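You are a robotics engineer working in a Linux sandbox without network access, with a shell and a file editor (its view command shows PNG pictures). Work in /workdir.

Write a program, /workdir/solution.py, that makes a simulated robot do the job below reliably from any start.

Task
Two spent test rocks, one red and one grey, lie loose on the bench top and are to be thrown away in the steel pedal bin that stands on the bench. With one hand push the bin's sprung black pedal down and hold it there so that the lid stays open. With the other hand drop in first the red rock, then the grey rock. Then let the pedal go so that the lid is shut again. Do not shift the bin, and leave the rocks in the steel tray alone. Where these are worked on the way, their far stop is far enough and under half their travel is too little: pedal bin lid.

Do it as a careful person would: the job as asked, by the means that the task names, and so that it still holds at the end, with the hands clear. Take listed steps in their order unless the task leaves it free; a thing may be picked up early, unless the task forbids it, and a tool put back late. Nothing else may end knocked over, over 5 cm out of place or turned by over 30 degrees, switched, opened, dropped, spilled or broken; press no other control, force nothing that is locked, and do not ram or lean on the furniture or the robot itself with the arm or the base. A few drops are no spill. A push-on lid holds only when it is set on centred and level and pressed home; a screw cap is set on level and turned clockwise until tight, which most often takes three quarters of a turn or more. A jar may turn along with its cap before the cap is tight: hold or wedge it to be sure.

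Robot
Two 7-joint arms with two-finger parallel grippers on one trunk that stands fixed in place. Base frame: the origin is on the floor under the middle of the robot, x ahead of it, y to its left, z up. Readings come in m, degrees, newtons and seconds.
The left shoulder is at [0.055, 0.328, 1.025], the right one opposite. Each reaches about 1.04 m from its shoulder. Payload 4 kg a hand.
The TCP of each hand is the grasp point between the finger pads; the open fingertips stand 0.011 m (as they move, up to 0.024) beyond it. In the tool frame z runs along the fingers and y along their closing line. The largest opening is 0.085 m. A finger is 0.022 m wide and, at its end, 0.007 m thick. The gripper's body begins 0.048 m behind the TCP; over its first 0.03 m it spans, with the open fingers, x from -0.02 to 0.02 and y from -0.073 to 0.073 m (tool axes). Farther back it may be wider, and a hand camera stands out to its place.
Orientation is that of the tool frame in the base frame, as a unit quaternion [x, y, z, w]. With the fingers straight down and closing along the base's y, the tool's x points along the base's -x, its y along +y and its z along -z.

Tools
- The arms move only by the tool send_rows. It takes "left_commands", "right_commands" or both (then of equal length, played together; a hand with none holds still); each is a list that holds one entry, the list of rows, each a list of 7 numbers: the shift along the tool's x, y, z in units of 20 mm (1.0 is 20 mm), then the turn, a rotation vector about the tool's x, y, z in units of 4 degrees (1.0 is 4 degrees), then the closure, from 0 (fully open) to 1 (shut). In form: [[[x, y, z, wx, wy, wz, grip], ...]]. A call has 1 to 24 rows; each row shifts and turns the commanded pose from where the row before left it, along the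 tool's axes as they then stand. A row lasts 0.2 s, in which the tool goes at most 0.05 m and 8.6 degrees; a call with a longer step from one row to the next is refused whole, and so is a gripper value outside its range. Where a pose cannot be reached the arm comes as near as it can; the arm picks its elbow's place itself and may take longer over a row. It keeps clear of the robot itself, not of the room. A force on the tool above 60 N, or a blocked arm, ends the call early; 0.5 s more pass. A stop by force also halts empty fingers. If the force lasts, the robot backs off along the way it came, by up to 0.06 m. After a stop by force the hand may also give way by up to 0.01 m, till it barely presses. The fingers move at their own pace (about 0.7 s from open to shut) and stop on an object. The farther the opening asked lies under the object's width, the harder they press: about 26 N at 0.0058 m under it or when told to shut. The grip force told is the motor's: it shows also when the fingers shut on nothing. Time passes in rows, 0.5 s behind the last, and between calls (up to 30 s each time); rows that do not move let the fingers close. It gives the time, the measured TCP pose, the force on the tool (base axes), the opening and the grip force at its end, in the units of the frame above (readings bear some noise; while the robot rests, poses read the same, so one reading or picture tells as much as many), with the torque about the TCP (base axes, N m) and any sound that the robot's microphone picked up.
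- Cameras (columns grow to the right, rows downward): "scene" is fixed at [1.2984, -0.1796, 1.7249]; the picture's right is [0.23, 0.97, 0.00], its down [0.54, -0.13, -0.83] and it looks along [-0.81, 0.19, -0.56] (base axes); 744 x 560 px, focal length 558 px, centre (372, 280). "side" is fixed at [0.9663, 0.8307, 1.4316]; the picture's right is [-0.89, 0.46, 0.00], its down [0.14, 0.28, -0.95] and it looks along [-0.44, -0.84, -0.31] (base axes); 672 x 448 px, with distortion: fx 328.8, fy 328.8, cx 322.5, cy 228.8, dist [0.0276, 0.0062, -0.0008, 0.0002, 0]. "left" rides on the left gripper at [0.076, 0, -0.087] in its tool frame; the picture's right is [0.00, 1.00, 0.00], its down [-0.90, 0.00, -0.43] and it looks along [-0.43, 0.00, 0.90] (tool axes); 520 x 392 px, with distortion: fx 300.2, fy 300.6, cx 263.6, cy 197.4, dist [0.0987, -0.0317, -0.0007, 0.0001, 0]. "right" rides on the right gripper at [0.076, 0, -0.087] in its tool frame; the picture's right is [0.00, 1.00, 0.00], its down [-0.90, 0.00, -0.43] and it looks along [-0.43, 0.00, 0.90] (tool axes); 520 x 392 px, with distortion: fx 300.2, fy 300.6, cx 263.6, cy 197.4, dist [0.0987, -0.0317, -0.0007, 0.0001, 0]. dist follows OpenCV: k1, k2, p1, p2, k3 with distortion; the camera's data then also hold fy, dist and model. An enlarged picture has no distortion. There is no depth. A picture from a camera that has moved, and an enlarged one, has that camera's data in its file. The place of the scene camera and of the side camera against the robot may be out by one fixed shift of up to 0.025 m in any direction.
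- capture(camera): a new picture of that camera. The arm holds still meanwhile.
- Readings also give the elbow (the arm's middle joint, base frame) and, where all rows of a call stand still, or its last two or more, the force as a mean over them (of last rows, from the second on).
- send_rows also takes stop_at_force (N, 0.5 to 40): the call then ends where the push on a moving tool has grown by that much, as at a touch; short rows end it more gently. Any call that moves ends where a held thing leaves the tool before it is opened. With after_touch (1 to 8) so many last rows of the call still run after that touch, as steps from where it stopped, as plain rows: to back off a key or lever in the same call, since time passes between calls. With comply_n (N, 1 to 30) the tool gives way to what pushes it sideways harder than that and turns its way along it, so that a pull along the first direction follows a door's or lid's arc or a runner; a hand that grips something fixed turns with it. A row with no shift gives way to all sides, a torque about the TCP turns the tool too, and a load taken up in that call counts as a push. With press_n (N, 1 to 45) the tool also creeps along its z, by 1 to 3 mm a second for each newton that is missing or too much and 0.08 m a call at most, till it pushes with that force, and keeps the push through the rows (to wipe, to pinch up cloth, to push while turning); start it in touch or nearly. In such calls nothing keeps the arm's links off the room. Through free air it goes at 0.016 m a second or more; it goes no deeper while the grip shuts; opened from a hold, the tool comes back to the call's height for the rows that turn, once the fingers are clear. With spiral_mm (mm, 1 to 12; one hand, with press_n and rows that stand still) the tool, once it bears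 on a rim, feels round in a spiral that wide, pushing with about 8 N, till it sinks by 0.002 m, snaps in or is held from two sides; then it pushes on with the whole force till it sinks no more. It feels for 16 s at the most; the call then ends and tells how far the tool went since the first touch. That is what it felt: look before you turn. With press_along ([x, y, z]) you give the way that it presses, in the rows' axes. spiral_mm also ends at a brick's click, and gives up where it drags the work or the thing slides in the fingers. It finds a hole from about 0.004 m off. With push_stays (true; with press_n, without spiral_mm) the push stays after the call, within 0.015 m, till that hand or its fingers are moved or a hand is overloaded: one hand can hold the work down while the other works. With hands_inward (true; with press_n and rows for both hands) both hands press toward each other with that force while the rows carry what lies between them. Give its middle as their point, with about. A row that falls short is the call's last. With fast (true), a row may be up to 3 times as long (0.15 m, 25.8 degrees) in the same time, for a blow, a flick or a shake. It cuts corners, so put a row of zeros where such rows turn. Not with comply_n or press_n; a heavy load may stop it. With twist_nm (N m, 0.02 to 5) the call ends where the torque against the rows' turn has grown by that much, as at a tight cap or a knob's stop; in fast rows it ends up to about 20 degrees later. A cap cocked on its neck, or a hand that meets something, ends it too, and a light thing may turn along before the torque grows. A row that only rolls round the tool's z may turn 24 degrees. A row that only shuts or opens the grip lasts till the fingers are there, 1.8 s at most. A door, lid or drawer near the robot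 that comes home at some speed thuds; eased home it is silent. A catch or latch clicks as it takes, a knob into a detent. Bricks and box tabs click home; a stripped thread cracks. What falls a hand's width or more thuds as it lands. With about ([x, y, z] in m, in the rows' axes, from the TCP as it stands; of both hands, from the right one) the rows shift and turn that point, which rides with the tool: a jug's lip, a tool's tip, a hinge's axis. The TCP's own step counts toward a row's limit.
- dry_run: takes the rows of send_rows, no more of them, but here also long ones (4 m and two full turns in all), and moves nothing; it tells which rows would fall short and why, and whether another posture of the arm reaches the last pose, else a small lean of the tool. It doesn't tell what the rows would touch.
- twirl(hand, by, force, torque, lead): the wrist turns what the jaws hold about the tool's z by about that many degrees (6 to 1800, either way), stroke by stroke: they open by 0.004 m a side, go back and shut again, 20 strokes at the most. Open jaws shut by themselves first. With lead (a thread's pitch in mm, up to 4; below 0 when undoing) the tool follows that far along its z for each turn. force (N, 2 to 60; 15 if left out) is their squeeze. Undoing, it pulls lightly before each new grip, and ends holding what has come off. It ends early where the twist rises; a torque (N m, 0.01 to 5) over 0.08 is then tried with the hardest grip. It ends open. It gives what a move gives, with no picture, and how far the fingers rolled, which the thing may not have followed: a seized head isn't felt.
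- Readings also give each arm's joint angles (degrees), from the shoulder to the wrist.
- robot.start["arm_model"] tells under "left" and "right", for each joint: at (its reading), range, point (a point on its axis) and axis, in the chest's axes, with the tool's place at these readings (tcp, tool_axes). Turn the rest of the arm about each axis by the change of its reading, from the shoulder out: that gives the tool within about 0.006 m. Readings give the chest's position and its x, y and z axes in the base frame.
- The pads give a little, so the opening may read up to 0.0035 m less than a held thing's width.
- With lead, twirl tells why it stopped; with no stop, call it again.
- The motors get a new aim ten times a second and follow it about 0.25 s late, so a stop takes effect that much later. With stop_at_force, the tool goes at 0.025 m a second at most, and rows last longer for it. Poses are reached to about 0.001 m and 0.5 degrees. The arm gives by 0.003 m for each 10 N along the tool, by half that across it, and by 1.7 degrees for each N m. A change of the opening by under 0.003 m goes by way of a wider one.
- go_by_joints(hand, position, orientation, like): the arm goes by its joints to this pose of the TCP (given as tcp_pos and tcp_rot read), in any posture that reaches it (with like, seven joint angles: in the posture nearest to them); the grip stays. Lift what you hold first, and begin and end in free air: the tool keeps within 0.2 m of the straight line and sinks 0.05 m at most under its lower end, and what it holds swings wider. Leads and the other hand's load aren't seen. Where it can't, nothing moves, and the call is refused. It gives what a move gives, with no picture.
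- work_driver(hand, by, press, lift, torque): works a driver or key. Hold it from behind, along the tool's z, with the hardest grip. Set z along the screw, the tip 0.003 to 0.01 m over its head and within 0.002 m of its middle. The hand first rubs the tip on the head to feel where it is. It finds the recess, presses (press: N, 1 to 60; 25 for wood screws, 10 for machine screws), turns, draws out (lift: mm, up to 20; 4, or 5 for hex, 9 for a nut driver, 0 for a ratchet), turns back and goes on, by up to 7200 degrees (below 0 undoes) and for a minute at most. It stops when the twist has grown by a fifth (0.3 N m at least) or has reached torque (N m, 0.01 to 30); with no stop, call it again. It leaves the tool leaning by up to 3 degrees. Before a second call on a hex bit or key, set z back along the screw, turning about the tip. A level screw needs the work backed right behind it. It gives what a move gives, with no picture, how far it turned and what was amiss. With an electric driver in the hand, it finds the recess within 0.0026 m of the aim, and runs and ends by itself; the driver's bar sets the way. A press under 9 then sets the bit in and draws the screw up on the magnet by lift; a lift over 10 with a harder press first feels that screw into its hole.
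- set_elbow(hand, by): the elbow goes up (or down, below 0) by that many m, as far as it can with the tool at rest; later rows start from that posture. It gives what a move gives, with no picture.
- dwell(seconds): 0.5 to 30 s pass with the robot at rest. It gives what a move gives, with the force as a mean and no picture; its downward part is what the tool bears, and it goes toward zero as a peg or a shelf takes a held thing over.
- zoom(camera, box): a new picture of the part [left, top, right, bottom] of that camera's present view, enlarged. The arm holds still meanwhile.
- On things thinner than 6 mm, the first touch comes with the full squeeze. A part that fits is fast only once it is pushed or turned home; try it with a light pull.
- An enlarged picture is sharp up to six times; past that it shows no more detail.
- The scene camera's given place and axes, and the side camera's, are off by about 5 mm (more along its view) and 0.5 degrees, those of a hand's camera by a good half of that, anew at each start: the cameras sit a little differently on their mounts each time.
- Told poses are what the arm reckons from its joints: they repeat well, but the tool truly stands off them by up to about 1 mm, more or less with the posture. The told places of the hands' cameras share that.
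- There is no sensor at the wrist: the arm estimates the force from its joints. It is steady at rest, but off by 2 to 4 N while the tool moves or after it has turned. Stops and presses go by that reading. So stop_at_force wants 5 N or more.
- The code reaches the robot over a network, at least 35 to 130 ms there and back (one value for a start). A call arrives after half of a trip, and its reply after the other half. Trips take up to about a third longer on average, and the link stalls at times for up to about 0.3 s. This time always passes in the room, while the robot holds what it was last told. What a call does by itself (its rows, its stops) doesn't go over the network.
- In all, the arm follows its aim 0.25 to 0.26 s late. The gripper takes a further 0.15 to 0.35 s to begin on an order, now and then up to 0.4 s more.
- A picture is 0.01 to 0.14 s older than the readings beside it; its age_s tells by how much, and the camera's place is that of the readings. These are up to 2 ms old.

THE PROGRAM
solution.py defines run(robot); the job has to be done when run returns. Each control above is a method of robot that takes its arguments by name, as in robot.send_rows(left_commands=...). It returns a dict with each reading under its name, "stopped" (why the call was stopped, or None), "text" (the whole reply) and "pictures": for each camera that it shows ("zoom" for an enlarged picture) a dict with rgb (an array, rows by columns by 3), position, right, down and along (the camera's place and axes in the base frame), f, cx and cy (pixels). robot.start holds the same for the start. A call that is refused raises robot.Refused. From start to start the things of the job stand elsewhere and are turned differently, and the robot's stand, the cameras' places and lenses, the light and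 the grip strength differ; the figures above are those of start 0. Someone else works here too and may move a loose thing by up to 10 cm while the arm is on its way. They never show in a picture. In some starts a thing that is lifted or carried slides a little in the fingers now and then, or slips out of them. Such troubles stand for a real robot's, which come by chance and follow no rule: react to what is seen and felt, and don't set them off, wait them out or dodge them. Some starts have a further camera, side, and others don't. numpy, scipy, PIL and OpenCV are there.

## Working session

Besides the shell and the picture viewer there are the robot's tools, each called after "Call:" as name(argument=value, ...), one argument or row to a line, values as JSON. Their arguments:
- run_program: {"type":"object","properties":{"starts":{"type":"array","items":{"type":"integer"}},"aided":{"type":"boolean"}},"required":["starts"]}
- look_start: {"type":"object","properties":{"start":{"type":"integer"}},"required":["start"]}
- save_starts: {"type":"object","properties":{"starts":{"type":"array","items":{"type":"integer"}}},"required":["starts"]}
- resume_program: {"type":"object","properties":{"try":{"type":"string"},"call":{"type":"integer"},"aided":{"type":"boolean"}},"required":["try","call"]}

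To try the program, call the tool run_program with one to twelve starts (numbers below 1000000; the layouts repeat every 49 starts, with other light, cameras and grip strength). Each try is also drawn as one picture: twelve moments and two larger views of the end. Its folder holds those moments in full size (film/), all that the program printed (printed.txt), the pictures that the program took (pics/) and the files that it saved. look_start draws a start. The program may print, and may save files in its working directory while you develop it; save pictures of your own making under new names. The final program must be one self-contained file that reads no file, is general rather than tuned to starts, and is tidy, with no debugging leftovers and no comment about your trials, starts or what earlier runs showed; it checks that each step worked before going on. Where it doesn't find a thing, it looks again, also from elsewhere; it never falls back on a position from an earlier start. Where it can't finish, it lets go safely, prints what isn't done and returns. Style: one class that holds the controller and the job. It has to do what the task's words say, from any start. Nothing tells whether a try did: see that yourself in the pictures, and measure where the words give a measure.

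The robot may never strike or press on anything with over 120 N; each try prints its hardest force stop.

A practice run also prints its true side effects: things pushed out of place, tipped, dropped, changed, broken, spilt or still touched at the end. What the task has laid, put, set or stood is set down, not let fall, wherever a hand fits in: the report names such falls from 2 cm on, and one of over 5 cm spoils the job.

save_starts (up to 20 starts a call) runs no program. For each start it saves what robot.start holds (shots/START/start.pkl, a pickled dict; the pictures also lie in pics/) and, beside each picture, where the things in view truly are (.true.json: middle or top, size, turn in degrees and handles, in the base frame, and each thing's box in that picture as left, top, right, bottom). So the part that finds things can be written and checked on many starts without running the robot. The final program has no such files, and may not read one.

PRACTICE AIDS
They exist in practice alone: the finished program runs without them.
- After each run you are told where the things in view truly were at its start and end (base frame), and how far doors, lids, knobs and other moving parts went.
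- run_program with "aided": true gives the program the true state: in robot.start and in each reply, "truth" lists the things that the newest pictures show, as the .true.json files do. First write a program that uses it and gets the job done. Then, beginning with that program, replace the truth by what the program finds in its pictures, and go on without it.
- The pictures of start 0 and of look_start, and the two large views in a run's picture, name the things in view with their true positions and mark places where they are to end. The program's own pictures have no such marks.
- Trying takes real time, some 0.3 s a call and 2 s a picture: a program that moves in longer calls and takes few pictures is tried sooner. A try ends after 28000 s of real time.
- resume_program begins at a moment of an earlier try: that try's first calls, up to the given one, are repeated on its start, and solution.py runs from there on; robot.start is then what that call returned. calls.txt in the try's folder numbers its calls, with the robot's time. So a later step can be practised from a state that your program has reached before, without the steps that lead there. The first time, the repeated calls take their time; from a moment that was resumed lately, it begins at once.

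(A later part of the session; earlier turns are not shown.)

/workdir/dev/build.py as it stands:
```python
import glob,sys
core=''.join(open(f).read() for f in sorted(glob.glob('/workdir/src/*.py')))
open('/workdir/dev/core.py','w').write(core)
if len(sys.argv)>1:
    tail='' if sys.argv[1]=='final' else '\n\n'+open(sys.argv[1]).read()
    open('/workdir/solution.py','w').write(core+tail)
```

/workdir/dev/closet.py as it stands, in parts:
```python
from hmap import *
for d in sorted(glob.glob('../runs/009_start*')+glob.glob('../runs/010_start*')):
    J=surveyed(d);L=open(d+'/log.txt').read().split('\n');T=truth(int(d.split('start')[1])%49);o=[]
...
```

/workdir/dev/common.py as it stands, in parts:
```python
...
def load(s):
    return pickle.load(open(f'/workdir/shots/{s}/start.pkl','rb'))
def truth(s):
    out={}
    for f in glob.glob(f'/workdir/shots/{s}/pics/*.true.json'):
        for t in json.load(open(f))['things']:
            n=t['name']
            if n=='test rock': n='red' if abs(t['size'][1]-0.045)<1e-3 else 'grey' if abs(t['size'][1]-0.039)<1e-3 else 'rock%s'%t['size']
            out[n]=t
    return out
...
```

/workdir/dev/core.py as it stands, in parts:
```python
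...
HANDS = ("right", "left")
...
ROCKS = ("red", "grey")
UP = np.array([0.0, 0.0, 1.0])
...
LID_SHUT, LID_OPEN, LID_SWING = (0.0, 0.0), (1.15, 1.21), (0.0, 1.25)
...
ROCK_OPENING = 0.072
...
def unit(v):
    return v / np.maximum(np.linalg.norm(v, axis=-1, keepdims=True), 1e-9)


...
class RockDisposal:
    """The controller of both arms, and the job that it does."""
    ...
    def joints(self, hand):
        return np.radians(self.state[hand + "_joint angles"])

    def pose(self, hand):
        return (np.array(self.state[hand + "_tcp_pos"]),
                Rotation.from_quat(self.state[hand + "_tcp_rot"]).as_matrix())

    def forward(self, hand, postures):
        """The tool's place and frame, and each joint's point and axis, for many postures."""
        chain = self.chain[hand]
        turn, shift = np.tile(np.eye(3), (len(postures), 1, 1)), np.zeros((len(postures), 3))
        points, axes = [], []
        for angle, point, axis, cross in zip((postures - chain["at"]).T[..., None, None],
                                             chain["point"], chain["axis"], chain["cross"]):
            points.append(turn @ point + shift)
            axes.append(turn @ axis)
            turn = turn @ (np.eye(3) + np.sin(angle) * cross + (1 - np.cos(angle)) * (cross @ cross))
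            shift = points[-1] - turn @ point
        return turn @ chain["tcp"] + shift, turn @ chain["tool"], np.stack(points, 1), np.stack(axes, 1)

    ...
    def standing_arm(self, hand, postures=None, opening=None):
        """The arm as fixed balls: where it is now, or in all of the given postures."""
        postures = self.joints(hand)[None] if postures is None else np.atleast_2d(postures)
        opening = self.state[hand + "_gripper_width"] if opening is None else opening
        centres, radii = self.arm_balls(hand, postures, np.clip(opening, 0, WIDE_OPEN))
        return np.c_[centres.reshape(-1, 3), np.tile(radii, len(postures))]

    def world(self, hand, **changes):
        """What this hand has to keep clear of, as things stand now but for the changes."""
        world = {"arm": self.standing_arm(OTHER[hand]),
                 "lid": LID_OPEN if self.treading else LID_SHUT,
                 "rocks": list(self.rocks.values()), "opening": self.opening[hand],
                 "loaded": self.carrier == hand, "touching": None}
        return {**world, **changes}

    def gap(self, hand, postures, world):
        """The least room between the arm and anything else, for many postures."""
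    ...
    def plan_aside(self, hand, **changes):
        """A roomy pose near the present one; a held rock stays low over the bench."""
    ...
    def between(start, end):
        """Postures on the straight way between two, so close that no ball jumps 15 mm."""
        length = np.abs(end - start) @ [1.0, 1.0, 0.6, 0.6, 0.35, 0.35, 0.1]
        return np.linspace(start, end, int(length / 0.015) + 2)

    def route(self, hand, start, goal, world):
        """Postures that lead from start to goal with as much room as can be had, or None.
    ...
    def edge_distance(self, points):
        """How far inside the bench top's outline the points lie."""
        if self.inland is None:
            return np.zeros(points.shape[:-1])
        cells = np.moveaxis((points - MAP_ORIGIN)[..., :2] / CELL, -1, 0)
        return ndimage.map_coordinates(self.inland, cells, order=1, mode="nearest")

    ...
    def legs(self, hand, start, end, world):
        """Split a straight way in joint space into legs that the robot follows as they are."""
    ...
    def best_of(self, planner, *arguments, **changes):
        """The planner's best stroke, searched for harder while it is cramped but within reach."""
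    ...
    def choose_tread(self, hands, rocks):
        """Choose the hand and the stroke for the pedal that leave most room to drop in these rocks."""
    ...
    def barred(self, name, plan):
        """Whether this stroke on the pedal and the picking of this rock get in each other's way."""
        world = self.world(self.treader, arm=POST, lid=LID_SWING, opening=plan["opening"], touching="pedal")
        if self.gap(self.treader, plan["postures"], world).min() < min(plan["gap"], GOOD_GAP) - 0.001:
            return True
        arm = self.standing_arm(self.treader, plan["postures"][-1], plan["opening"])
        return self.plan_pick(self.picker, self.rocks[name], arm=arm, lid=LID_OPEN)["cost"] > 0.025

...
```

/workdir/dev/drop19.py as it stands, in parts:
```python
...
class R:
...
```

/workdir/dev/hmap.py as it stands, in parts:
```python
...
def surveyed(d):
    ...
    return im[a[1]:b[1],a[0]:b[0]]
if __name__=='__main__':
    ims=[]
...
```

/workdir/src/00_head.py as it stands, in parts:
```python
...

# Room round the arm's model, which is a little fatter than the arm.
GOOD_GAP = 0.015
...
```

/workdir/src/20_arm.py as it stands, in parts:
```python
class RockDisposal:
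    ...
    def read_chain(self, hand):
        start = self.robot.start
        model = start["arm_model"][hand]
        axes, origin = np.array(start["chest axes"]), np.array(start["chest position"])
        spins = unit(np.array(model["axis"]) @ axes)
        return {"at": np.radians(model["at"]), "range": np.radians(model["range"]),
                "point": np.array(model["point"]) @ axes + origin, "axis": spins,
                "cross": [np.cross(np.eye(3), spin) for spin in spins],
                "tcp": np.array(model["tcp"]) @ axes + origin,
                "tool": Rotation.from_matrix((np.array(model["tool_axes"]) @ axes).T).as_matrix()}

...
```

```bash
cd /workdir/dev && cat > like2.py <<'E'
from drop19 import *
np.set_printoptions(precision=0,suppress=True,linewidth=220)
J=RockDisposal(R(load(0)));h='left'
def sw(q):
    p,f,pts,ax=J.forward(h,q[None]);s,e,w=pts[0,[1,3,5]]
    u=unit(w-s);r=(e-s)-((e-s)@u)*u;up=unit(UP-(UP@u)*u);side=np.cross(u,up)
    return np.degrees(np.arctan2(r@side,r@up)),e
out=pickle.load(open('../runs/014_start0/like.pkl','rb'))
for q0,q,r,t in out:
    if r is None: print('REF',np.degrees(q),t[:60]);continue
    print('from sw %4.0f want %4.0f got %4.0f'%(sw(q0)[0],sw(q)[0],sw(r)[0]),'ez %.2f'%sw(q)[1][2],np.degrees(q),np.degrees(r-q))
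E
python3 like2.py
```

```text
from sw   -1 want    6 got    7 ez 1.41 [-12.  25.  13.  70.  -6.  80. -85.] [ 0.  0.  1. -0. -1.  0.  0.]
from sw    7 want   13 got   13 ez 1.40 [ -4.  26.  26.  71. -12.  81. -81.] [-0.  0. -1. -0.  0.  0. -0.]
from sw   13 want   21 got   20 ez 1.40 [  3.  28.  40.  71. -18.  82. -76.] [-1. -0. -1. -0.  0.  0. -0.]
from sw   20 want   29 got   28 ez 1.39 [  9.  30.  53.  71. -25.  84. -71.] [-1. -0. -2. -0.  1. -0. -1.]
from sw   28 want   39 got   37 ez 1.37 [ 14.  34.  65.  72. -33.  88. -65.] [-1. -1. -2. -0.  1. -0. -1.]
from sw   37 want   50 got   47 ez 1.35 [ 18.  39.  77.  72. -41.  92. -59.] [-1. -1. -3.  0.  2. -1. -1.]
from sw   47 want   62 got   58 ez 1.32 [ 19.  45.  88.  72. -49.  98. -54.] [-0. -2. -3. -0.  2. -2. -1.]
from sw   58 want   75 got   70 ez 1.28 [ 19.  51.  99.  72. -57. 105. -49.] [ 0. -2. -4. -0.  3. -2. -2.]
from sw   70 want   88 got   81 ez 1.25 [ 17.  57. 109.  72. -66. 112. -45.] [ 1. -3. -5.  0.  4. -4. -2.]
from sw   81 want   95 got   77 ez 1.23 [ 16.  61. 115.  72. -70. 115. -43.] [  3.  -8. -14.   0.  11.  -9.  -5.]
from sw   77 want   95 got   73 ez 1.23 [ 16.  61. 115.  72. -70. 115. -43.] [  3. -10. -17.  -0.  14. -11.  -6.]
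from sw   73 want   95 got   68 ez 1.23 [ 16.  61. 115.  72. -70. 115. -43.] [  3. -13. -21.  -0.  17. -14.  -8.]
from sw   68 want   95 got   88 ez 1.23 [ 16.  61. 115.  72. -70. 115. -43.] [ 1. -3. -5.  0.  4. -3. -2.]
from sw   88 want   95 got   83 ez 1.23 [ 16.  61. 115.  72. -70. 115. -43.] [ 2. -6. -9.  0.  8. -6. -3.]
from sw   83 want   95 got   78 ez 1.23 [ 16.  61. 115.  72. -70. 115. -43.] [  3.  -8. -13.   0.  11.  -9.  -5.]
from sw   -1 want   -8 got   -9 ez 1.40 [-28.  26. -13.  70.   6.  80. -95.] [-1.  0. -2. -0.  1.  0. -1.]
from sw   -9 want  -15 got  -12 ez 1.40 [-35.  27. -26.  69.  13.  81. -99.] [ 3. -1.  5.  0. -3. -0.  2.]
from sw  -12 want  -23 got  -22 ez 1.39 [ -42.   30.  -39.   69.   20.   82. -105.] [ 1. -1.  3.  0. -1. -0.  1.]
from sw  -22 want  -32 got  -29 ez 1.38 [ -47.   33.  -52.   69.   27.   85. -110.] [ 2. -1.  5.  0. -3. -1.  2.]
from sw  -29 want  -42 got  -37 ez 1.36 [ -51.   38.  -64.   69.   35.   88. -116.] [ 2. -2.  6. -0. -4. -2.  3.]
from sw  -37 want  -53 got  -47 ez 1.34 [ -54.   43.  -76.   68.   44.   92. -121.] [ 1. -3.  6.  0. -5. -2.  3.]
from sw  -47 want  -65 got  -59 ez 1.31 [ -55.   48.  -87.   68.   53.   98. -126.] [ 0. -3.  6. -0. -4. -3.  3.]
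from sw  -59 want  -78 got  -71 ez 1.27 [ -54.   54.  -98.   68.   62.  105. -131.] [-0. -3.  5. -0. -5. -3.  2.]
from sw  -71 want  -91 got  -84 ez 1.24 [ -52.   60. -108.   69.   70.  112. -135.] [-1. -3.  5. -0. -5. -4.  2.]
from sw  -84 want  -98 got  -78 ez 1.22 [ -51.   64. -114.   69.   75.  115. -137.] [ -4.  -9.  16.  -0. -14. -10.   6.]
from sw  -78 want  -98 got  -90 ez 1.22 [ -50.   64. -114.   69.   76.  115. -137.] [-2. -3.  6. -0. -5. -3.  2.]
from sw  -90 want  -98 got  -85 ez 1.22 [ -50.   64. -114.   69.   76.  115. -137.] [-3. -6. 11. -0. -9. -7.  4.]
from sw  -85 want  -98 got  -77 ez 1.22 [ -50.   64. -114.   69.   76.  115. -137.] [ -4. -10.  17.  -0. -14. -11.   6.]
from sw  -77 want  -98 got  -90 ez 1.22 [ -50.   64. -114.   69.   76.  115. -137.] [-2. -4.  6. -0. -5. -3.  2.]
from sw  -90 want  -98 got  -83 ez 1.22 [ -50.   64. -114.   69.   76.  115. -137.] [ -3.  -7.  12.  -0. -10.  -7.   4.]
from sw   -0 want    8 got    8 ez 1.32 [-16.  45.  11.  45. -11.  50. -85.] [-0.  0.  0.  0. -0.  0.  0.]
from sw    8 want   17 got   16 ez 1.32 [-12.  45.  23.  46. -22.  52. -80.] [-0. -0. -0.  0.  0. -0. -0.]
from sw   16 want   26 got   25 ez 1.31 [ -8.  47.  34.  46. -33.  53. -75.] [-0. -0. -1.  0.  1. -0. -0.]
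from sw   25 want   36 got   34 ez 1.30 [ -4.  48.  46.  46. -44.  56. -71.] [-1. -0. -2.  0.  1. -1. -0.]
from sw   34 want   46 got   44 ez 1.29 [ -1.  51.  57.  46. -55.  60. -68.] [-1. -1. -3. -0.  2. -1. -1.]
from sw   44 want   57 got   54 ez 1.27 [  1.  54.  69.  47. -66.  64. -65.] [-1. -1. -3. -0.  3. -1. -0.]
from sw   54 want   69 got   64 ez 1.24 [  3.  58.  81.  47. -77.  69. -64.] [-0. -1. -4.  0.  4. -2. -0.]
from sw   64 want   81 got   76 ez 1.22 [  3.  62.  92.  47. -88.  74. -63.] [-0. -2. -5.  0.  5. -2.  0.]
from sw   76 want   93 got   87 ez 1.19 [  3.  66. 103.  47. -99.  80. -64.] [ 0. -2. -6.  0.  6. -3.  1.]
from sw   87 want  106 got   99 ez 1.16 [   2.   70.  115.   47. -110.   85.  -65.] [ 1. -2. -7.  0.  6. -3.  1.]
from sw   -2 want  -10 got   -9 ez 1.32 [-24.  46. -11.  45.  11.  50. -95.] [ 0. -0.  1.  0. -1. -0.  1.]
from sw   -9 want  -19 got  -17 ez 1.31 [ -28.   47.  -23.   44.   23.   52. -100.] [ 1. -0.  3.  0. -2. -1.  1.]
from sw  -17 want  -29 got  -26 ez 1.31 [ -31.   49.  -34.   44.   34.   53. -104.] [ 1. -1.  4.  0. -3. -1.  1.]
from sw  -26 want  -38 got  -35 ez 1.29 [ -34.   51.  -45.   44.   45.   56. -108.] [ 1. -1.  4.  0. -4. -1.  1.]
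from sw  -35 want  -49 got  -45 ez 1.28 [ -37.   54.  -57.   44.   57.   59. -112.] [ 1. -1.  4.  0. -4. -1.  1.]
from sw  -45 want  -60 got  -55 ez 1.26 [ -38.   57.  -68.   44.   68.   64. -114.] [ 1. -1.  5.  0. -5. -2.  1.]
from sw  -55 want  -71 got  -66 ez 1.24 [ -39.   60.  -80.   43.   79.   68. -116.] [ 0. -2.  5.  0. -5. -2.  1.]
from sw  -66 want  -83 got  -83 ez 1.21 [ -39.   64.  -91.   43.   90.   73. -117.] [-0.  0. -1.  0.  0.  0.  0.]
from sw  -83 want  -95 got  -89 ez 1.19 [ -39.   68. -102.   44.  101.   78. -117.] [-0. -2.  6. -0. -5. -2. -0.]
from sw  -89 want -107 got -100 ez 1.16 [ -37.   72. -114.   44.  112.   84. -115.] [-1. -2.  6. -0. -6. -3. -1.]
from sw   -4 want    9 got    6 ez 1.27 [-17.  55.  12.  30.  49.  57. -88.] [-1. -0. -3.  0.  3.  0. -0.]
from sw    6 want   19 got   20 ez 1.26 [-14.  55.  24.  31.  37.  55. -85.] [ 0. -0.  1.  0. -1. -0.  1.]
from sw   20 want   30 got   29 ez 1.26 [-12.  56.  36.  31.  25.  54. -82.] [-0. -0. -1. -0.  0. -0.  0.]
from sw   29 want   40 got   38 ez 1.25 [ -9.  57.  47.  31.  13.  53. -78.] [-1. -0. -3. -0.  3.  0. -1.]
from sw   38 want   51 got   50 ez 1.24 [ -7.  59.  58.  32.   1.  52. -74.] [-0. -0. -1.  0.  1. -0.  0.]
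from sw   50 want   62 got   58 ez 1.22 [ -6.  61.  69.  32. -11.  53. -70.] [-1. -1. -4. -0.  4. -0. -1.]
from sw   58 want   72 got   69 ez 1.21 [ -5.  64.  80.  32. -24.  54. -66.] [-0. -1. -3. -0.  3. -0. -1.]
from sw   69 want   84 got   80 ez 1.19 [ -4.  66.  91.  32. -36.  56. -62.] [-0. -1. -4.  0.  4. -1. -1.]
from sw   80 want   95 got   91 ez 1.17 [ -4.  69. 101.  32. -49.  58. -59.] [ 0. -1. -4.  0.  4. -1. -1.]
from sw   91 want  107 got  103 ez 1.15 [ -5.  71. 113.  32. -61.  61. -57.] [ 0. -1. -4. -0.  5. -1. -1.]
from sw   -3 want  -13 got  -13 ez 1.26 [-23.  56. -12.  30.  71.  63. -92.] [-0. -0. -0.  1.  0. -0. -0.]
from sw  -13 want  -24 got  -21 ez 1.26 [-26.  57. -25.  29.  82.  66. -92.] [ 1. -0.  3.  0. -3. -1.  0.]
from sw  -21 want  -35 got  -31 ez 1.25 [-28.  58. -37.  29.  93.  69. -93.] [ 1. -1.  4.  0. -4. -1.  0.]
from sw  -31 want  -47 got  -42 ez 1.24 [-30.  60. -50.  29. 104.  73. -92.] [ 1. -1.  5.  0. -4. -1. -0.]
from sw  -42 want  -58 got  -52 ez 1.22 [-31.  62. -62.  29. 116.  76. -91.] [ 0. -1.  6.  1. -6. -2. -1.]
from sw  -52 want  -70 got  -65 ez 1.21 [-32.  65. -74.  29. 127.  79. -89.] [ 0. -1.  6.  1. -5. -1. -1.]
from sw  -65 want  -82 got  -78 ez 1.19 [-32.  68. -86.  29. 138.  82. -87.] [-0. -1.  4.  0. -4. -1. -1.]
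from sw  -78 want  -94 got  -78 ez 1.17 [-32.  70. -98.  29. 150.  84. -84.] [ -0.  -3.  16.   0. -15.  -3.  -3.]
from sw  -78 want -106 got  -78 ez 1.16 [ -31.   73. -110.   29.  161.   86.  -81.] [ -1.  -6.  28.  -0. -27.  -5.  -6.]
from sw   -0 want    4 got    4 ez 1.42 [-11.  20.  13. 100.   3. -40.  -7.] [-0. -0. -1.  0.  0.  0.  0.]
from sw    4 want   10 got    8 ez 1.42 [ -2.  21.  25. 101.   5. -40. -13.] [-2. -0. -3. -0. -0.  0.  1.]
from sw    8 want   15 got   14 ez 1.41 [  7.  22.  37. 101.   8. -41. -21.] [-1. -0. -2. -0. -0.  0.  1.]
from sw   14 want   21 got   21 ez 1.40 [ 15.  25.  50. 101.  12. -42. -29.] [-1. -0. -1. -0.  0.  0.  1.]
from sw   21 want   29 got   27 ez 1.39 [ 22.  29.  61. 101.  15. -43. -39.] [-2. -1. -3. -0. -1.  1.  2.]
from sw   27 want   38 got   38 ez 1.37 [ 26.  34.  72. 102.  18. -45. -49.] [-0. -0. -0.  0.  0.  0. -0.]
from sw   38 want   48 got   44 ez 1.34 [ 29.  40.  82. 102.  21. -48. -61.] [-1. -3. -4. -0. -1.  1.  4.]
from sw   44 want   59 got   54 ez 1.31 [ 30.  47.  91. 102.  24. -52. -73.] [-0. -4. -4. -0. -1.  2.  5.]
from sw   54 want   71 got   65 ez 1.26 [ 30.  55. 100. 102.  25. -56. -84.] [ 1. -4. -4. -0. -0.  2.  6.]
from sw   65 want   83 got   59 ez 1.21 [ 28.  63. 108. 102.  25. -60. -96.] [  2. -16. -17.   0.  -1.   8.  23.]
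from sw   59 want   96 got   54 ez 1.16 [  25.   71.  117.  102.   24.  -64. -108.] [  5. -27. -29.   0.  -1.  14.  40.]
from sw   -0 want   -6 got   -5 ez 1.42 [-29.  21. -13. 100.  -3. -40.   7.] [ 1. -0.  1. -0. -0.  1. -0.]
from sw   -5 want  -11 got  -10 ez 1.42 [-38.  22. -25.  99.  -5. -40.  14.] [ 2. -0.  2. -0. -0.  0. -1.]
from sw  -10 want  -17 got  -16 ez 1.41 [-46.  25. -37.  99.  -8. -41.  22.] [ 2. -1.  2.  0. -0.  0. -1.]
from sw  -16 want  -24 got  -22 ez 1.40 [-54.  28. -49.  99. -11. -42.  31.] [ 2. -1.  3. -0. -0.  1. -2.]
from sw  -22 want  -32 got  -29 ez 1.38 [-59.  33. -60.  99. -14. -44.  41.] [ 2. -2.  4. -0.  0.  1. -4.]
from sw  -29 want  -42 got  -38 ez 1.36 [-63.  38. -71.  99. -17. -46.  52.] [ 1. -2.  4.  0.  1.  1. -4.]
from sw  -38 want  -53 got  -48 ez 1.33 [-65.  45. -81.  98. -19. -49.  64.] [ 0. -3.  4.  0.  1.  2. -5.]
from sw  -48 want  -64 got  -58 ez 1.29 [-66.  52. -90.  98. -21. -53.  76.] [-0. -4.  4. -0.  1.  2. -6.]
from sw  -58 want  -76 got  -70 ez 1.24 [-65.  60. -99.  99. -21. -57.  87.] [-1. -4.  4. -0. -0.  2. -6.]
from sw  -70 want  -89 got  -64 ez 1.19 [ -62.   68. -107.   99.  -20.  -61.   99.] [ -4. -15.  17.  -0.  -0.   9. -23.]
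from sw   -2 want    8 got    8 ez 1.35 [-15.  40.  13.  50. -69.  84.   2.] [-0. -0. -1.  0.  1. -0. -0.]
from sw    8 want   18 got   19 ez 1.34 [ -9.  41.  26.  51. -77.  89.   3.] [ 1.  0.  2.  0. -1.  1.  0.]
from sw   19 want   28 got   25 ez 1.33 [ -4.  43.  39.  51. -86.  94.   4.] [-1. -1. -4. -0.  3. -2. -0.]
from sw   25 want   39 got   34 ez 1.32 [ -0.  45.  52.  51. -95.  99.   4.] [-2. -1. -6.  0.  4. -2.  0.]
from sw   34 want   50 got   45 ez 1.30 [   3.   48.   64.   52. -105.  104.    3.] [-1. -1. -5. -0.  4. -2.  0.]
from sw   45 want   61 got   56 ez 1.28 [   5.   52.   76.   52. -115.  109.    1.] [-1. -2. -6. -0.  5. -3.  1.]
from sw   56 want   73 got   66 ez 1.25 [   6.   56.   87.   52. -126.  114.   -2.] [-0. -2. -6.  0.  6. -3.  2.]
from sw   66 want   82 got   74 ez 1.23 [   6.   59.   95.   52. -135.  115.   -6.] [-0. -3. -7.  0.  8. -1.  3.]
from sw   74 want   86 got   76 ez 1.22 [   6.   61.   99.   52. -139.  115.   -7.] [ 0. -4. -9.  0. 11. -0.  4.]
from sw   76 want   89 got   76 ez 1.22 [   6.   62.  101.   52. -142.  115.   -9.] [  0.  -5. -11.   0.  13.  -0.   5.]
from sw   76 want   90 got   76 ez 1.21 [   6.   62.  103.   52. -144.  115.   -9.] [  1.  -5. -13.   0.  15.  -0.   6.]
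from sw   76 want   92 got   76 ez 1.21 [   6.   63.  104.   52. -146.  115.  -10.] [  1.  -6. -14.   0.  17.  -0.   7.]
from sw   76 want   93 got   76 ez 1.21 [   6.   63.  105.   52. -147.  115.  -11.] [  1.  -6. -15.   0.  18.  -0.   7.]
from sw   76 want   94 got   76 ez 1.21 [   6.   64.  106.   52. -148.  115.  -11.] [  1.  -7. -16.   0.  19.  -0.   8.]
from sw   76 want   95 got   75 ez 1.20 [   5.   64.  107.   52. -149.  115.  -12.] [  1.  -7. -18.   0.  22.  -1.   9.]
from sw   -1 want  -11 got  -11 ez 1.34 [-25.  41. -13.  50. -51.  76.  -3.] [-0.  0. -1. -0.  0. -0. -0.]
from sw  -11 want  -20 got  -19 ez 1.34 [-30.  42. -26.  49. -42.  73.  -6.] [ 0. -0.  1. -0. -1.  0.  0.]
from sw  -19 want  -30 got  -29 ez 1.33 [-34.  44. -38.  49. -32.  70. -10.] [ 0. -0.  1. -0. -1.  0.  0.]
from sw  -29 want  -40 got  -39 ez 1.31 [-37.  47. -50.  49. -21.  68. -14.] [ 0. -0.  1.  0. -1.  0.  0.]
from sw  -39 want  -50 got  -48 ez 1.30 [-40.  50. -61.  49. -10.  66. -19.] [ 1. -1.  3. -0. -3.  0.  1.]
from sw  -48 want  -61 got  -58 ez 1.28 [-42.  54. -72.  49.   2.  66. -25.] [ 0. -1.  3. -0. -3.  0.  1.]
from sw  -58 want  -71 got  -68 ez 1.26 [-42.  58. -82.  48.  13.  66. -30.] [ 0. -1.  3. -0. -4. -0.  1.]
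from sw  -68 want  -82 got  -80 ez 1.23 [-42.  61. -93.  48.  25.  68. -36.] [-0. -1.  2. -0. -2. -0.  1.]
from sw  -80 want  -93 got  -90 ez 1.21 [ -41.   65. -103.   48.   37.   71.  -41.] [-0. -1.  4. -0. -4. -1.  2.]
from sw  -90 want -105 got  -86 ez 1.18 [ -40.   69. -113.   49.   49.   74.  -45.] [ -2.  -7.  18.  -0. -20.  -5.   8.]
from sw  -86 want -117 got  -82 ez 1.15 [ -38.   73. -124.   49.   60.   78.  -49.] [ -5. -11.  31.  -0. -35. -10.  13.]
```

```bash
cd /workdir/dev && export OMP_NUM_THREADS=1 OPENBLAS_NUM_THREADS=1 && python3 build.py && cat true35.py | head -40; python3 -c "
from common import *
for k,v in truth(35).items(): print(k,v['centre'] if 'centre' in v else v,v.get('size'),v.get('turn'))
"; python3 hmap.py ../runs/012_start35; cat rv.py; grep look ../runs/012_start35/log.txt | head -14
```

```text
from hmap import *
J=surveyed('../runs/010_start35')
# rectified views
for z,name in((.775,'a'),):
    ims=[]
    for v in (J.views[0],J.views[2],J.views[5]):
        g=level_grid((.65,-.45),(1.1,.25),.00125,z);px,seen=project(v,g);im=sample(v['rgb'],px)[:,:,::-1].copy();im[~seen]//=3
        for x in np.arange(.7,1.1,.1): cv2.line(im,(0,int((x-.65)/.00125)),(560,int((x-.65)/.00125)),(0,255,0),1)
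        for y in np.arange(-.4,.25,.1): cv2.line(im,(int((y+.45)/.00125),0),(int((y+.45)/.00125),400),(0,255,0),1)
        ims.append(im)
    cv2.imwrite('a.png',np.hstack(ims))
pedal bin lid [0.746, -0.149, 1.138] None None
red [0.634, 0.034, 0.789] [0.048, 0.045, 0.028] None
pedal bin [0.745, -0.149, 0.947] [0.25, 0.25, 0.345] None
grey [0.533, 0.138, 0.789] [0.049, 0.039, 0.029] None
../runs/012_start35 right 0.0 gap -0.0108 cost 0.088 [ 0.157 -0.037 -2.134  1.205 -2.136]
../runs/012_start35 right 0.085 gap -0.0190 cost 0.105 [ 0.161 -0.033 -2.308  1.147 -0.698]
../runs/012_start35 left 0.0 gap -0.0182 cost 0.091 [0.156 0.034 2.098 0.983 2.154]
../runs/012_start35 left 0.085 gap -0.0156 cost 0.097 [0.154 0.032 2.198 1.066 0.728]
import sys,pickle,cv2,numpy as np,glob
ims=[]
for a in sys.argv[1:]:
    d,ks=a.split(':');raw=pickle.load(open(sorted(glob.glob(f'/workdir/runs/*{d}/views.pkl'))[-1],'rb'))[1]
    for k in ks.split(','):
        im=cv2.resize(raw[int(k)][1]['rgb'][:,:,::-1],(390,294),interpolation=cv2.INTER_AREA);cv2.putText(im,d+' #'+k,(3,16),0,.55,(0,255,0),2);ims.append(im)
ims+=[ims[0]*0]*(-len(ims)%4)
cv2.imwrite('/workdir/dev/a.png',np.vstack([np.hstack(ims[i:i+4]) for i in range(0,len(ims),4)]))
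   2.6   2     look scene #0
   2.6   3     look right #1
   2.6   4     look left #2
   2.6   5     look side #3
  13.2  11     look right #4
  16.6  13     look right #5
  37.1  28     look left #6
  39.3  30     look left #7
  42.3  32     look left #8
  50.2  37     look left #9
  79.8  49     look scene #10
  79.8  50     look right #11
  79.8  51     look left #12
  79.8  52     look side #13
```

View /workdir/dev/a.png

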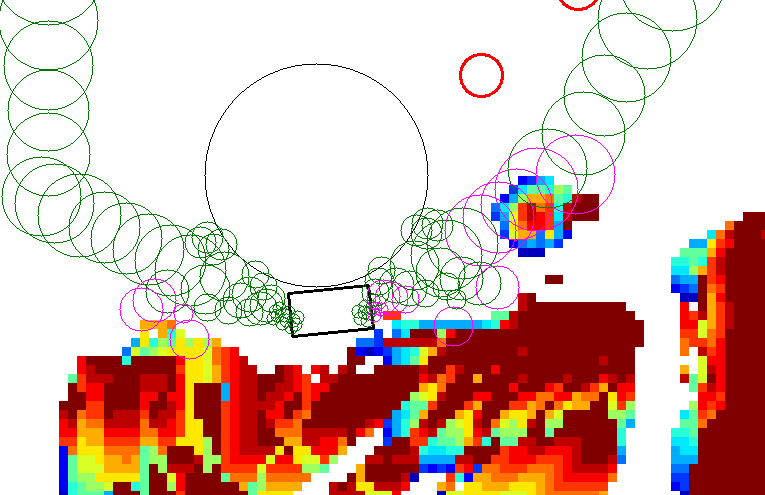

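```bash
cd /workdir/dev && cat showviews.py && cat > bench.py <<'E'
import sys,importlib,time,os
from hmap import *
import core
def cached(d):
    f='cache/%s.pkl'%d.split('/')[-1]
    if not os.path.exists(f):
        J=surveyed(d);st=pickle.load(open(d+'/views.pkl','rb'))
        pickle.dump((st[0],st[1][0][2],J.bin,J.rocks,J.clutter,J.inland,J.floor),open(f,'wb'))
    st,state,b,rocks,cl,inl,fl=pickle.load(open(f,'rb'))
    J=RockDisposal(R(st));J.state=dict(state);J.bin,J.rocks,J.clutter,J.inland,J.floor=b,rocks,cl,inl,fl
    return J
def put(J,h,q,op=None):
    p,f,_,_=J.forward(h,q[None]);J.state[h+'_joint angles']=np.degrees(q);J.state[h+'_tcp_pos']=p[0];J.state[h+'_tcp_rot']=Rotation.from_matrix(f[0]).as_quat()
    if op is not None: J.state[h+'_gripper_width']=op;J.opening[h]=op
def go(J,h,q):
    w=J.world(h);path=J.route(h,J.joints(h),q,w)
    if path is None: put(J,h,q);return 'NOROUTE'
    Q=np.vstack([J.between(a,b) for a,b in zip(path,path[1:])]);P=J.forward(h,Q)[0]
    n=sum(len(J.legs(h,a,b,w)) for a,b in zip(path,path[1:]));put(J,h,q)
    s='%d/%.1f'%(n,np.linalg.norm(np.diff(P,axis=0),axis=1).sum())
    if w['loaded']: s+=' z%.2f e%.2f'%(P[:,2].max(),J.edge_distance(P).min())
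    return s
def plan_all(d):
    J=cached(d);t=time.process_time();o=[]
    if len(J.rocks)<2: return 'rocks missing'
    try: tp=J.choose_tread(HANDS,[J.rocks['grey']])
    except Stuck as e: return str(e)
    T,P=J.treader,J.picker;early=J.barred('red',tp)
    o.append('%s%s %.3f'%(T[0],'o' if tp['opening'] else '',tp['gap']))
    def tread():
        put(J,T,J.joints(T),tp['opening']);o.append('T(%s)'%go(J,T,tp['postures'][0]));put(J,T,tp['postures'][-1]);J.treading=True
    for n in ROCKS:
        if n=='red' and not early: tread()
        put(J,P,J.joints(P),ROCK_OPENING);pp=J.best_of(J.plan_pick,P,J.rocks[n]);o.append('pick %.3f (%s)'%(pp['gap'],go(J,P,pp['postures'][0])))
        J.rocks.pop(n);J.carrier=P;put(J,P,J.joints(P),.04)
        if n=='red' and early:
            way=np.vstack([np.linspace(J.joints(T),tp['postures'][0],4),tp['postures'][-1]]);ch=dict(arm=J.standing_arm(T,way),lid=LID_SWING)
            if J.gap(P,J.joints(P)[None],J.world(P,**ch))[0]<=.04: o.append('aside(%s)'%go(J,P,J.plan_aside(P,**ch)['postures'][0]))
            tread()
        dp=J.best_of(J.plan_drop,P);o.append('drop %.3f r%.3f (%s)'%(dp['gap'],np.hypot(*dp['genes'][:2]),go(J,P,dp['postures'][0])));J.carrier=None
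    return ' '.join(o)+' %.0fs'%(time.process_time()-t)
if __name__=='__main__':
    os.makedirs('cache',exist_ok=True)
    D={}
    for d in sorted(glob.glob('../runs/009_start*')+glob.glob('../runs/01[0-3]_start*')):
        if os.path.exists(d+'/views.pkl'): D[int(d.split('start')[1])%49]=d
    ks=sorted(D)[int(sys.argv[1])::2] if len(sys.argv)==2 else list(map(int,sys.argv[2:]))
    for k in ks: print('%2d'%k,plan_all(D[k]),flush=True)
E
export OMP_NUM_THREADS=1 OPENBLAS_NUM_THREADS=1; mkdir -p cache; (timeout 570 python3 bench.py 0 > b0.txt 2>&1 & timeout 570 python3 bench.py 1 > b1.txt 2>&1; wait); sort -n b0.txt b1.txt > old.txt; cat old.txt
```

```text
import sys,pickle,cv2,numpy as np
from common import *
from core import *
class R:
    def __init__(s,st): s.start=st
def load_views(path):
    st,raw=pickle.load(open(path,'rb'))[:2];J=RockDisposal(R(st));V=[]
    for cam,p,state in raw:
        J.state=state;J.robot.capture=lambda camera,p=p:{"pictures":{camera:p}};V.append(J.look(cam))
    J.views=V
    return J
if __name__=='__main__':
    rows=[]
    for f in sys.argv[1:]:
        J=load_views(f+'/views.pkl');ims=[]
        for v in J.views[4:]:
            im=v['rgb'][:,:,::-1].copy();m=(v['robot']<5).astype(np.uint8)
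            cv2.drawContours(im,cv2.findContours(m,cv2.RETR_LIST,cv2.CHAIN_APPROX_NONE)[0],-1,(0,255,0),1)
            ims.append(cv2.resize(im,(273,206),interpolation=cv2.INTER_AREA))
        ims+=[ims[0]*0]*(7-len(ims));rows.append(np.hstack(ims[:7]))
    cv2.imwrite('/workdir/dev/a.png',np.vstack(rows))
 0 r 0.026 T(3/0.5) pick 0.064 (4/0.4) drop 0.038 r0.032 (2/0.6 z1.21 e0.04) pick 0.051 (7/1.0) drop 0.040 r0.026 (4/0.6 z1.21 e0.20) 8s
 1 r 0.025 T(6/0.5) pick 0.063 (4/0.6) drop 0.036 r0.045 (5/0.5 z1.21 e0.08) pick 0.064 (5/1.0) drop 0.036 r0.008 (5/0.6 z1.20 e0.15) 16s
 2 r 0.025 pick 0.063 (4/0.5) aside(4/0.6 z1.12 e0.08) T(7/1.1) drop 0.035 r0.017 (3/0.7 z1.22 e0.12) pick 0.044 (5/0.7) drop 0.040 r0.017 (3/0.6 z1.21 e0.21) 15s
 3 r 0.026 T(4/0.6) pick 0.054 (4/0.8) drop 0.023 r0.057 (7/2.2 z1.86 e-0.06) pick 0.049 (5/0.8) drop 0.017 r0.058 (6/0.6 z1.19 e0.06) 18s
 4 r 0.024 T(3/0.7) pick 0.056 (3/0.8) drop 0.032 r0.053 (5/0.7 z1.26 e0.11) pick 0.059 (5/0.7) drop 0.039 r0.056 (5/0.6 z1.24 e0.11) 9s
 5 r 0.025 pick 0.064 (4/0.5) aside(5/0.9 z1.27 e0.01) T(5/1.0) drop 0.035 r0.025 (3/0.7 z1.23 e0.17) pick 0.064 (3/0.6) drop 0.035 r0.024 (4/0.6 z1.22 e0.12) 14s
 6 r 0.024 T(4/0.6) pick 0.049 (4/0.5) drop 0.021 r0.038 (6/0.4 z1.21 e0.12) pick 0.064 (6/1.4) drop 0.030 r0.048 (5/0.6 z1.20 e0.06) 15s
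 7 r 0.025 pick 0.064 (3/0.5) aside(3/0.6 z1.18 e0.11) T(10/2.3) drop 0.034 r0.025 (5/0.5 z1.21 e0.15) pick 0.044 (3/0.7) drop 0.034 r0.027 (4/0.6 z1.22 e0.20) 12s
 8 r 0.028 T(4/1.4) pick 0.051 (3/0.5) drop 0.026 r0.035 (5/0.7 z1.24 e0.03) pick 0.064 (5/0.8) drop 0.035 r0.041 (4/0.8 z1.22 e0.17) 6s
 9 r 0.026 T(7/1.1) pick 0.020 (5/0.7) drop 0.038 r0.007 (4/0.6 z1.21 e0.20) pick 0.063 (3/0.7) drop 0.030 r0.044 (6/0.7 z1.21 e0.17) 10s
10 r 0.022 T(4/0.4) pick 0.062 (4/0.5) drop 0.023 r0.035 (4/0.5 z1.21 e0.03) pick 0.036 (5/0.6) drop 0.023 r0.033 (5/0.7 z1.23 e0.15) 8s
11 r 0.025 T(3/0.6) pick 0.038 (6/1.0) drop 0.021 r0.054 (8/0.6 z1.20 e0.08) pick 0.064 (8/1.0) drop 0.031 r0.060 (8/1.2 z1.45 e0.14) 19s
12 r 0.022 T(10/1.3) pick 0.046 (6/0.7) drop 0.031 r0.007 (7/0.6 z1.23 e0.07) pick 0.032 (4/0.5) drop 0.040 r0.029 (5/0.6 z1.21 e0.18) 10s
13 r 0.024 T(4/0.5) pick 0.063 (5/0.6) drop 0.035 r0.046 (4/0.5 z1.21 e0.01) pick 0.064 (5/1.1) drop 0.036 r0.044 (4/0.6 z1.25 e0.08) 8s
14 r 0.023 T(3/0.5) pick 0.052 (3/0.5) drop 0.028 r0.025 (6/0.5 z1.20 e0.09) pick 0.064 (6/1.3) drop 0.027 r0.038 (7/0.7 z1.24 e0.05) 16s
15 r 0.025 T(4/0.5) pick 0.032 (4/0.7) drop 0.019 r0.045 (10/0.4 z1.18 e0.11) pick 0.063 (7/1.0) drop 0.025 r0.046 (7/0.7 z1.25 e0.09) 13s
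16 r 0.023 T(3/0.6) pick 0.035 (5/1.1) drop 0.031 r0.042 (8/1.2 z1.50 e0.04) pick 0.064 (6/1.7) drop 0.019 r0.041 (7/1.3 z1.53 e0.07) 17s
17 r 0.024 pick 0.064 (5/0.6) aside(4/0.7 z1.23 e0.04) T(5/1.3) drop 0.041 r0.025 (5/0.9 z1.21 e0.13) pick 0.064 (4/0.7) drop 0.038 r0.019 (4/0.7 z1.21 e0.09) 13s
18 r 0.024 T(4/0.5) pick 0.032 (4/0.7) drop 0.024 r0.039 (7/1.1 z1.45 e0.12) pick 0.064 (6/1.3) drop 0.024 r0.040 (7/1.2 z1.46 e0.03) 17s
19 r 0.026 T(6/0.6) pick 0.064 (3/0.5) drop 0.003 r0.078 (10/1.3 z1.55 e0.09) pick 0.056 (7/1.5) drop -0.002 r0.079 (5/0.7 z1.18 e0.20) 34s
20 r 0.025 pick 0.038 (4/0.8) aside(1/0.3 z0.91 e0.08) T(5/1.1) drop 0.041 r0.036 (4/0.7 z1.22 e0.15) pick 0.038 (3/1.0) drop 0.029 r0.027 (7/0.8 z1.22 e0.04) 7s
21 r 0.024 pick 0.016 (4/0.8) aside(3/0.2 z0.91 e0.12) T(4/0.5) drop 0.022 r0.031 (5/1.3 z1.53 e0.12) pick 0.049 (6/1.4) drop 0.032 r0.053 (6/1.1 z1.45 e0.12) 19s
22 r 0.026 T(5/0.9) pick 0.049 (4/0.6) drop 0.035 r0.023 (4/0.6 z1.23 e0.15) pick 0.064 (2/0.6) drop 0.034 r0.020 (5/0.6 z1.21 e0.11) 8s
23 r 0.024 T(3/0.5) pick 0.028 (4/0.6) drop 0.022 r0.045 (7/1.3 z1.53 e-0.01) pick 0.032 (8/1.2) drop 0.025 r0.044 (6/1.1 z1.46 e0.04) 18s
24 r 0.026 pick 0.027 (6/0.7) T(4/0.5) drop 0.038 r0.029 (5/0.7 z1.21 e0.02) pick 0.064 (4/0.6) drop 0.034 r0.024 (3/0.5 z1.23 e0.14) 7s
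25 r 0.011 T(4/0.8) pick 0.018 (5/0.8) drop 0.021 r0.066 (4/0.4 z1.18 e0.25) pick 0.064 (3/0.7) drop 0.017 r0.054 (4/0.7 z1.20 e0.09) 22s
26 r 0.029 pick 0.025 (3/0.8) aside(3/0.2 z0.93 e0.13) T(4/0.8) drop 0.025 r0.026 (5/0.6 z1.23 e0.13) pick 0.063 (2/0.6) drop 0.037 r0.024 (5/0.6 z1.21 e0.03) 7s
27 r 0.025 T(3/0.6) pick 0.046 (5/0.8) drop 0.020 r0.062 (9/1.1 z1.49 e0.15) pick 0.064 (8/1.1) drop 0.020 r0.071 (5/1.1 z1.46 e0.19) 19s
28 r 0.023 T(3/0.5) pick 0.036 (3/0.5) drop 0.025 r0.035 (12/1.2 z1.47 e0.09) pick 0.064 (5/0.9) drop 0.023 r0.042 (9/3.4 z1.77 e-0.41) 18s
29 r 0.012 T(4/0.7) pick 0.041 (4/0.6) drop 0.023 r0.048 (5/0.5 z1.20 e0.18) pick 0.049 (4/0.5) drop 0.028 r0.062 (4/0.5 z1.21 e0.24) 21s
30 r 0.010 T(6/1.1) pick 0.046 (4/0.5) drop 0.036 r0.032 (6/0.7 z1.21 e0.02) pick 0.063 (3/0.7) drop 0.037 r0.049 (4/0.6 z1.22 e0.11) 19s
31 r 0.025 T(3/0.5) pick 0.054 (4/0.6) drop 0.037 r0.026 (5/0.5 z1.19 e0.11) pick 0.062 (4/1.0) drop 0.033 r0.013 (5/0.6 z1.19 e0.14) 10s
32 r 0.024 T(4/0.5) pick 0.064 (5/0.6) drop 0.021 r0.050 (6/0.6 z1.22 e0.02) pick 0.064 (5/0.9) drop 0.024 r0.054 (6/0.7 z1.19 e0.06) 11s
33 r 0.026 T(3/0.5) pick 0.041 (3/0.5) drop 0.046 r0.043 (5/0.7 z1.23 e0.10) pick 0.064 (5/0.7) drop 0.037 r0.045 (4/0.8 z1.24 e0.11) 7s
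34 r 0.017 pick 0.063 (4/0.7) aside(1/0.2 z0.91 e0.12) T(9/1.9) drop 0.044 r0.039 (3/0.7 z1.22 e0.12) pick 0.032 (4/0.7) drop 0.028 r0.040 (5/1.0 z1.22 e0.23) 9s
35 the pedal and the bin's mouth can't both be reached
36 r 0.024 T(3/0.8) pick 0.033 (4/0.5) drop 0.028 r0.033 (4/0.6 z1.21 e0.03) pick 0.064 (4/0.5) drop 0.028 r0.011 (5/0.5 z1.22 e0.15) 8s
37 l 0.008 T(4/0.8) pick 0.028 (5/0.8) drop 0.036 r0.038 (5/0.5 z1.22 e0.12) pick 0.019 (5/0.5) drop 0.041 r0.040 (6/0.6 z1.24 e0.08) 24s
38 r 0.012 pick 0.064 (4/0.8) aside(3/0.3 z0.91 e0.11) T(5/0.9) drop 0.035 r0.045 (4/0.6 z1.21 e0.15) pick 0.039 (3/0.6) drop 0.021 r0.045 (4/0.5 z1.21 e0.24) 23s
```

```bash
cd /workdir && cp -r src src_v2 && python3 - <<'E'
import re
def sub(f,a,b):
    s=open(f).read();assert s.count(a)==1,(f,a,s.count(a));open(f,'w').write(s.replace(a,b))
sub('src/00_head.py','''# Room round the arm's model''','''# Joint angles within which the arm keeps the posture it is asked for: leaning forward, elbow up.
EASY_LOW = np.radians([-160, -3, -95, -180, -162, -180, -180])
EASY_HIGH = np.radians([160, 180, 95, 180, 162, 180, 180])

# Room round the arm's model''')
sub('src/20_arm.py','''        return {"at": np.radians(model["at"]), "range": np.radians(model["range"]),
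''','''        return {"at": np.radians(model["at"]),
                "range": np.clip(np.radians(model["range"]), EASY_LOW[:, None], EASY_HIGH[:, None]),
''')
E
cd dev; python3 build.py; export OMP_NUM_THREADS=1 OPENBLAS_NUM_THREADS=1; (timeout 570 python3 bench.py 0 > b0.txt 2>&1 & timeout 570 python3 bench.py 1 > b1.txt 2>&1; wait); sort -n b0.txt b1.txt > new.txt; sed 's/pick/p/g;s/drop/d/g;s/0\././g' new.txt
```

```text
 0 r .025 T(5/.5) p .064 (4/.5) d .036 r.021 (2/.6 z1.22 e.03) p .050 (3/.6) d .037 r.033 (3/.6 z1.22 e.20) 7s
 1 r .024 T(3/.5) p .064 (4/.5) d .024 r.050 (5/.5 z1.19 e.07) p .064 (4/1.1) d .028 r.019 (5/.8 z1.24 e.09) 10s
 2 r .027 p .063 (4/.5) aside(1/.3 z.91 e.12) T(6/.9) d .034 r.020 (3/.7 z1.22 e.12) p .042 (4/.6) d .031 r.014 (4/.7 z1.23 e.21) 8s
 3 r .025 T(5/.6) p .055 (5/.8) d .029 r.077 (6/.5 z1.20 e.07) p .047 (5/.9) d .029 r.070 (4/.6 z1.22 e.07) 10s
 4 r .020 T(5/.8) p .056 (2/.9) d .032 r.060 (4/.5 z1.22 e.11) p .059 (4/.5) d .035 r.058 (4/.6 z1.22 e.11) 8s
 5 r .028 p .062 (4/.5) aside(1/.2 z.92 e.08) T(6/1.1) d .030 r.030 (5/.6 z1.22 e.17) p .064 (4/.6) d .040 r.031 (2/.6 z1.21 e.12) 7s
 6 r .024 T(3/.6) p .047 (4/.6) d .031 r.040 (9/.5 z1.20 e.11) p .064 (4/.8) d .035 r.048 (10/.7 z1.21 e.06) 10s
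 7 r .025 T(5/.6) p .064 (4/.5) d .040 r.027 (4/.5 z1.21 e.12) p .042 (4/.6) d .028 r.013 (4/.6 z1.23 e.15) 7s
 8 r .026 T(4/.5) p .064 (4/.5) d .039 r.023 (2/.6 z1.22 e.05) p .063 (3/.8) d .037 r.015 (3/.7 z1.23 e.17) 7s
 9 r .029 T(7/.5) p .022 (5/.6) d .036 r.015 (3/.6 z1.23 e.19) p .060 (3/.9) d .041 r.026 (3/.7 z1.21 e.17) 7s
10 r .028 T(2/.4) p .064 (5/.5) d .036 r.021 (5/.7 z1.24 e.02) p .040 (4/.8) d .035 r.023 (5/.7 z1.21 e.11) 7s
11 r .026 T(3/.6) p .037 (5/.8) d .027 r.054 (7/.7 z1.22 e.08) p .064 (4/1.2) d .021 r.047 (8/1.0 z1.21 e.08) 9s
12 r .024 p .048 (4/.7) aside(2/.4 z.90 e.08) T(8/.9) d .033 r.024 (4/.6 z1.22 e.15) p .022 (5/.6) d .034 r.027 (3/.7 z1.23 e.18) 8s
13 r .025 T(4/.5) p .063 (5/.6) d .030 r.044 (5/.6 z1.21 e.01) p .064 (6/1.5) d .034 r.045 (7/.6 z1.23 e.12) 9s
14 r .025 T(6/.5) p .034 (3/.5) d .029 r.044 (8/.7 z1.19 e.06) p .064 (5/1.4) d .032 r.043 (6/.6 z1.20 e.04) 11s
15 r .025 T(3/.5) p .034 (5/.7) d .033 r.054 (10/1.0 z1.21 e.01) p .064 (5/.8) d .018 r.040 (4/.7 z1.20 e.09) 13s
16 r .025 T(3/.6) p .035 (5/.7) d .033 r.044 (6/.8 z1.38 e.04) p .062 (5/1.4) d .028 r.031 (6/.8 z1.21 e-.09) 15s
17 r .025 T(4/.6) p .037 (4/.5) d .042 r.021 (4/.7 z1.21 e.02) p .064 (3/.7) d .042 r.019 (3/.7 z1.21 e.09) 7s
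18 r .025 T(3/.5) p .034 (4/.7) d .022 r.042 (6/.6 z1.22 e.01) p .064 (6/1.3) d .026 r.043 (6/1.0 z1.19 e-.04) 16s
19 r .029 T(4/.7) p .063 (5/.5) d -.003 r.076 (6/.7 z1.18 e.06) p .054 (5/1.3) d .002 r.072 (3/.5 z1.17 e.21) 28s
20 r .025 p .038 (4/.6) aside(1/.2 z.91 e.07) T(5/.7) d .034 r.016 (4/.5 z1.22 e.15) p .053 (3/.6) d .032 r.028 (5/.7 z1.21 e.04) 7s
21 r .024 p .016 (6/.6) aside(3/.2 z.91 e.13) T(4/.5) d .026 r.038 (5/1.2 z1.50 e.07) p .049 (8/1.6) d .040 r.042 (7/1.1 z1.49 e.15) 17s
22 r .025 T(5/.5) p .064 (4/.6) d .034 r.018 (5/.7 z1.22 e.14) p .064 (5/.6) d .044 r.028 (3/.6 z1.21 e.15) 7s
23 r .025 T(4/.5) p .029 (4/.6) d .039 r.045 (6/1.1 z1.50 e.01) p .032 (6/1.1) d .022 r.038 (9/.9 z1.19 e-.08) 16s
24 r .027 p .027 (6/.7) aside(2/.2 z.94 e.02) T(7/.5) d .030 r.008 (4/.4 z1.21 e.09) p .064 (4/.7) d .032 r.033 (6/.8 z1.23 e.14) 8s
25 r .010 T(8/.7) p .023 (8/.7) d .024 r.057 (5/.7 z1.25 e.25) p .064 (4/.8) d .019 r.053 (10/1.2 z1.21 e.10) 24s
26 r .025 p .026 (3/.8) aside(3/.3 z.91 e.14) T(3/.8) d .048 r.040 (3/.6 z1.22 e.14) p .062 (3/.6) d .039 r.030 (3/.6 z1.21 e.03) 7s
27 r .026 T(3/.6) p .055 (4/.6) d .029 r.070 (4/.6 z1.22 e.07) p .063 (7/2.0) d .023 r.068 (8/.8 z1.19 e.06) 11s
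28 r .023 T(3/.5) p .036 (3/.5) d .037 r.041 (8/1.1 z1.43 e.09) p .064 (5/1.4) d .030 r.034 (7/1.4 z1.53 e.08) 16s
29 r .012 T(5/.8) p .041 (4/.6) d .026 r.048 (7/.5 z1.21 e.18) p .049 (5/.5) d .016 r.047 (6/1.0 z1.22 e.23) 19s
30 r .012 T(8/1.1) p .041 (4/.5) d .037 r.035 (5/.8 z1.21 e.03) p .063 (4/.7) d .034 r.034 (4/.7 z1.24 e.11) 18s
31 r .025 T(5/.5) p .054 (4/.6) d .036 r.009 (5/.6 z1.22 e.09) p .063 (4/.8) d .031 r.010 (4/.7 z1.23 e.14) 6s
32 r .027 T(4/.5) p .064 (5/.6) d .031 r.065 (4/.5 z1.22 e.02) p .064 (3/.7) d .021 r.060 (8/.6 z1.21 e.07) 9s
33 r .023 T(3/.5) p .041 (3/.5) d .037 r.041 (6/.6 z1.21 e.12) p .064 (4/.7) d .038 r.043 (4/.7 z1.22 e.08) 7s
34 r .019 p .063 (4/.5) aside(1/.2 z.91 e.18) T(8/1.5) d .027 r.027 (5/.8 z1.21 e.19) p .032 (3/.8) d .037 r.040 (7/1.4 z1.23 e.20) 9s
35 the pedal and the bin's mouth can't both be reached
36 r .025 T(3/.6) p .060 (4/.6) d .035 r.028 (5/.5 z1.21 e-.00) p .064 (5/1.4) d .028 r.042 (6/.6 z1.23 e.15) 8s
37 r -.004 p .027 (4/.6) aside(2/.3 z.92 e.11) T(9/1.4) d .035 r.020 (5/.6 z1.21 e.12) p .047 (4/.7) d .043 r.035 (4/.6 z1.21 e.20) 23s
38 l .011 p .063 (4/.7) aside(3/.4 z.93 e.09) T(7/1.1) d .033 r.005 (5/.6 z1.19 e.07) p .042 (3/.5) d .046 r.034 (4/.6 z1.24 e.21) 31s
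```

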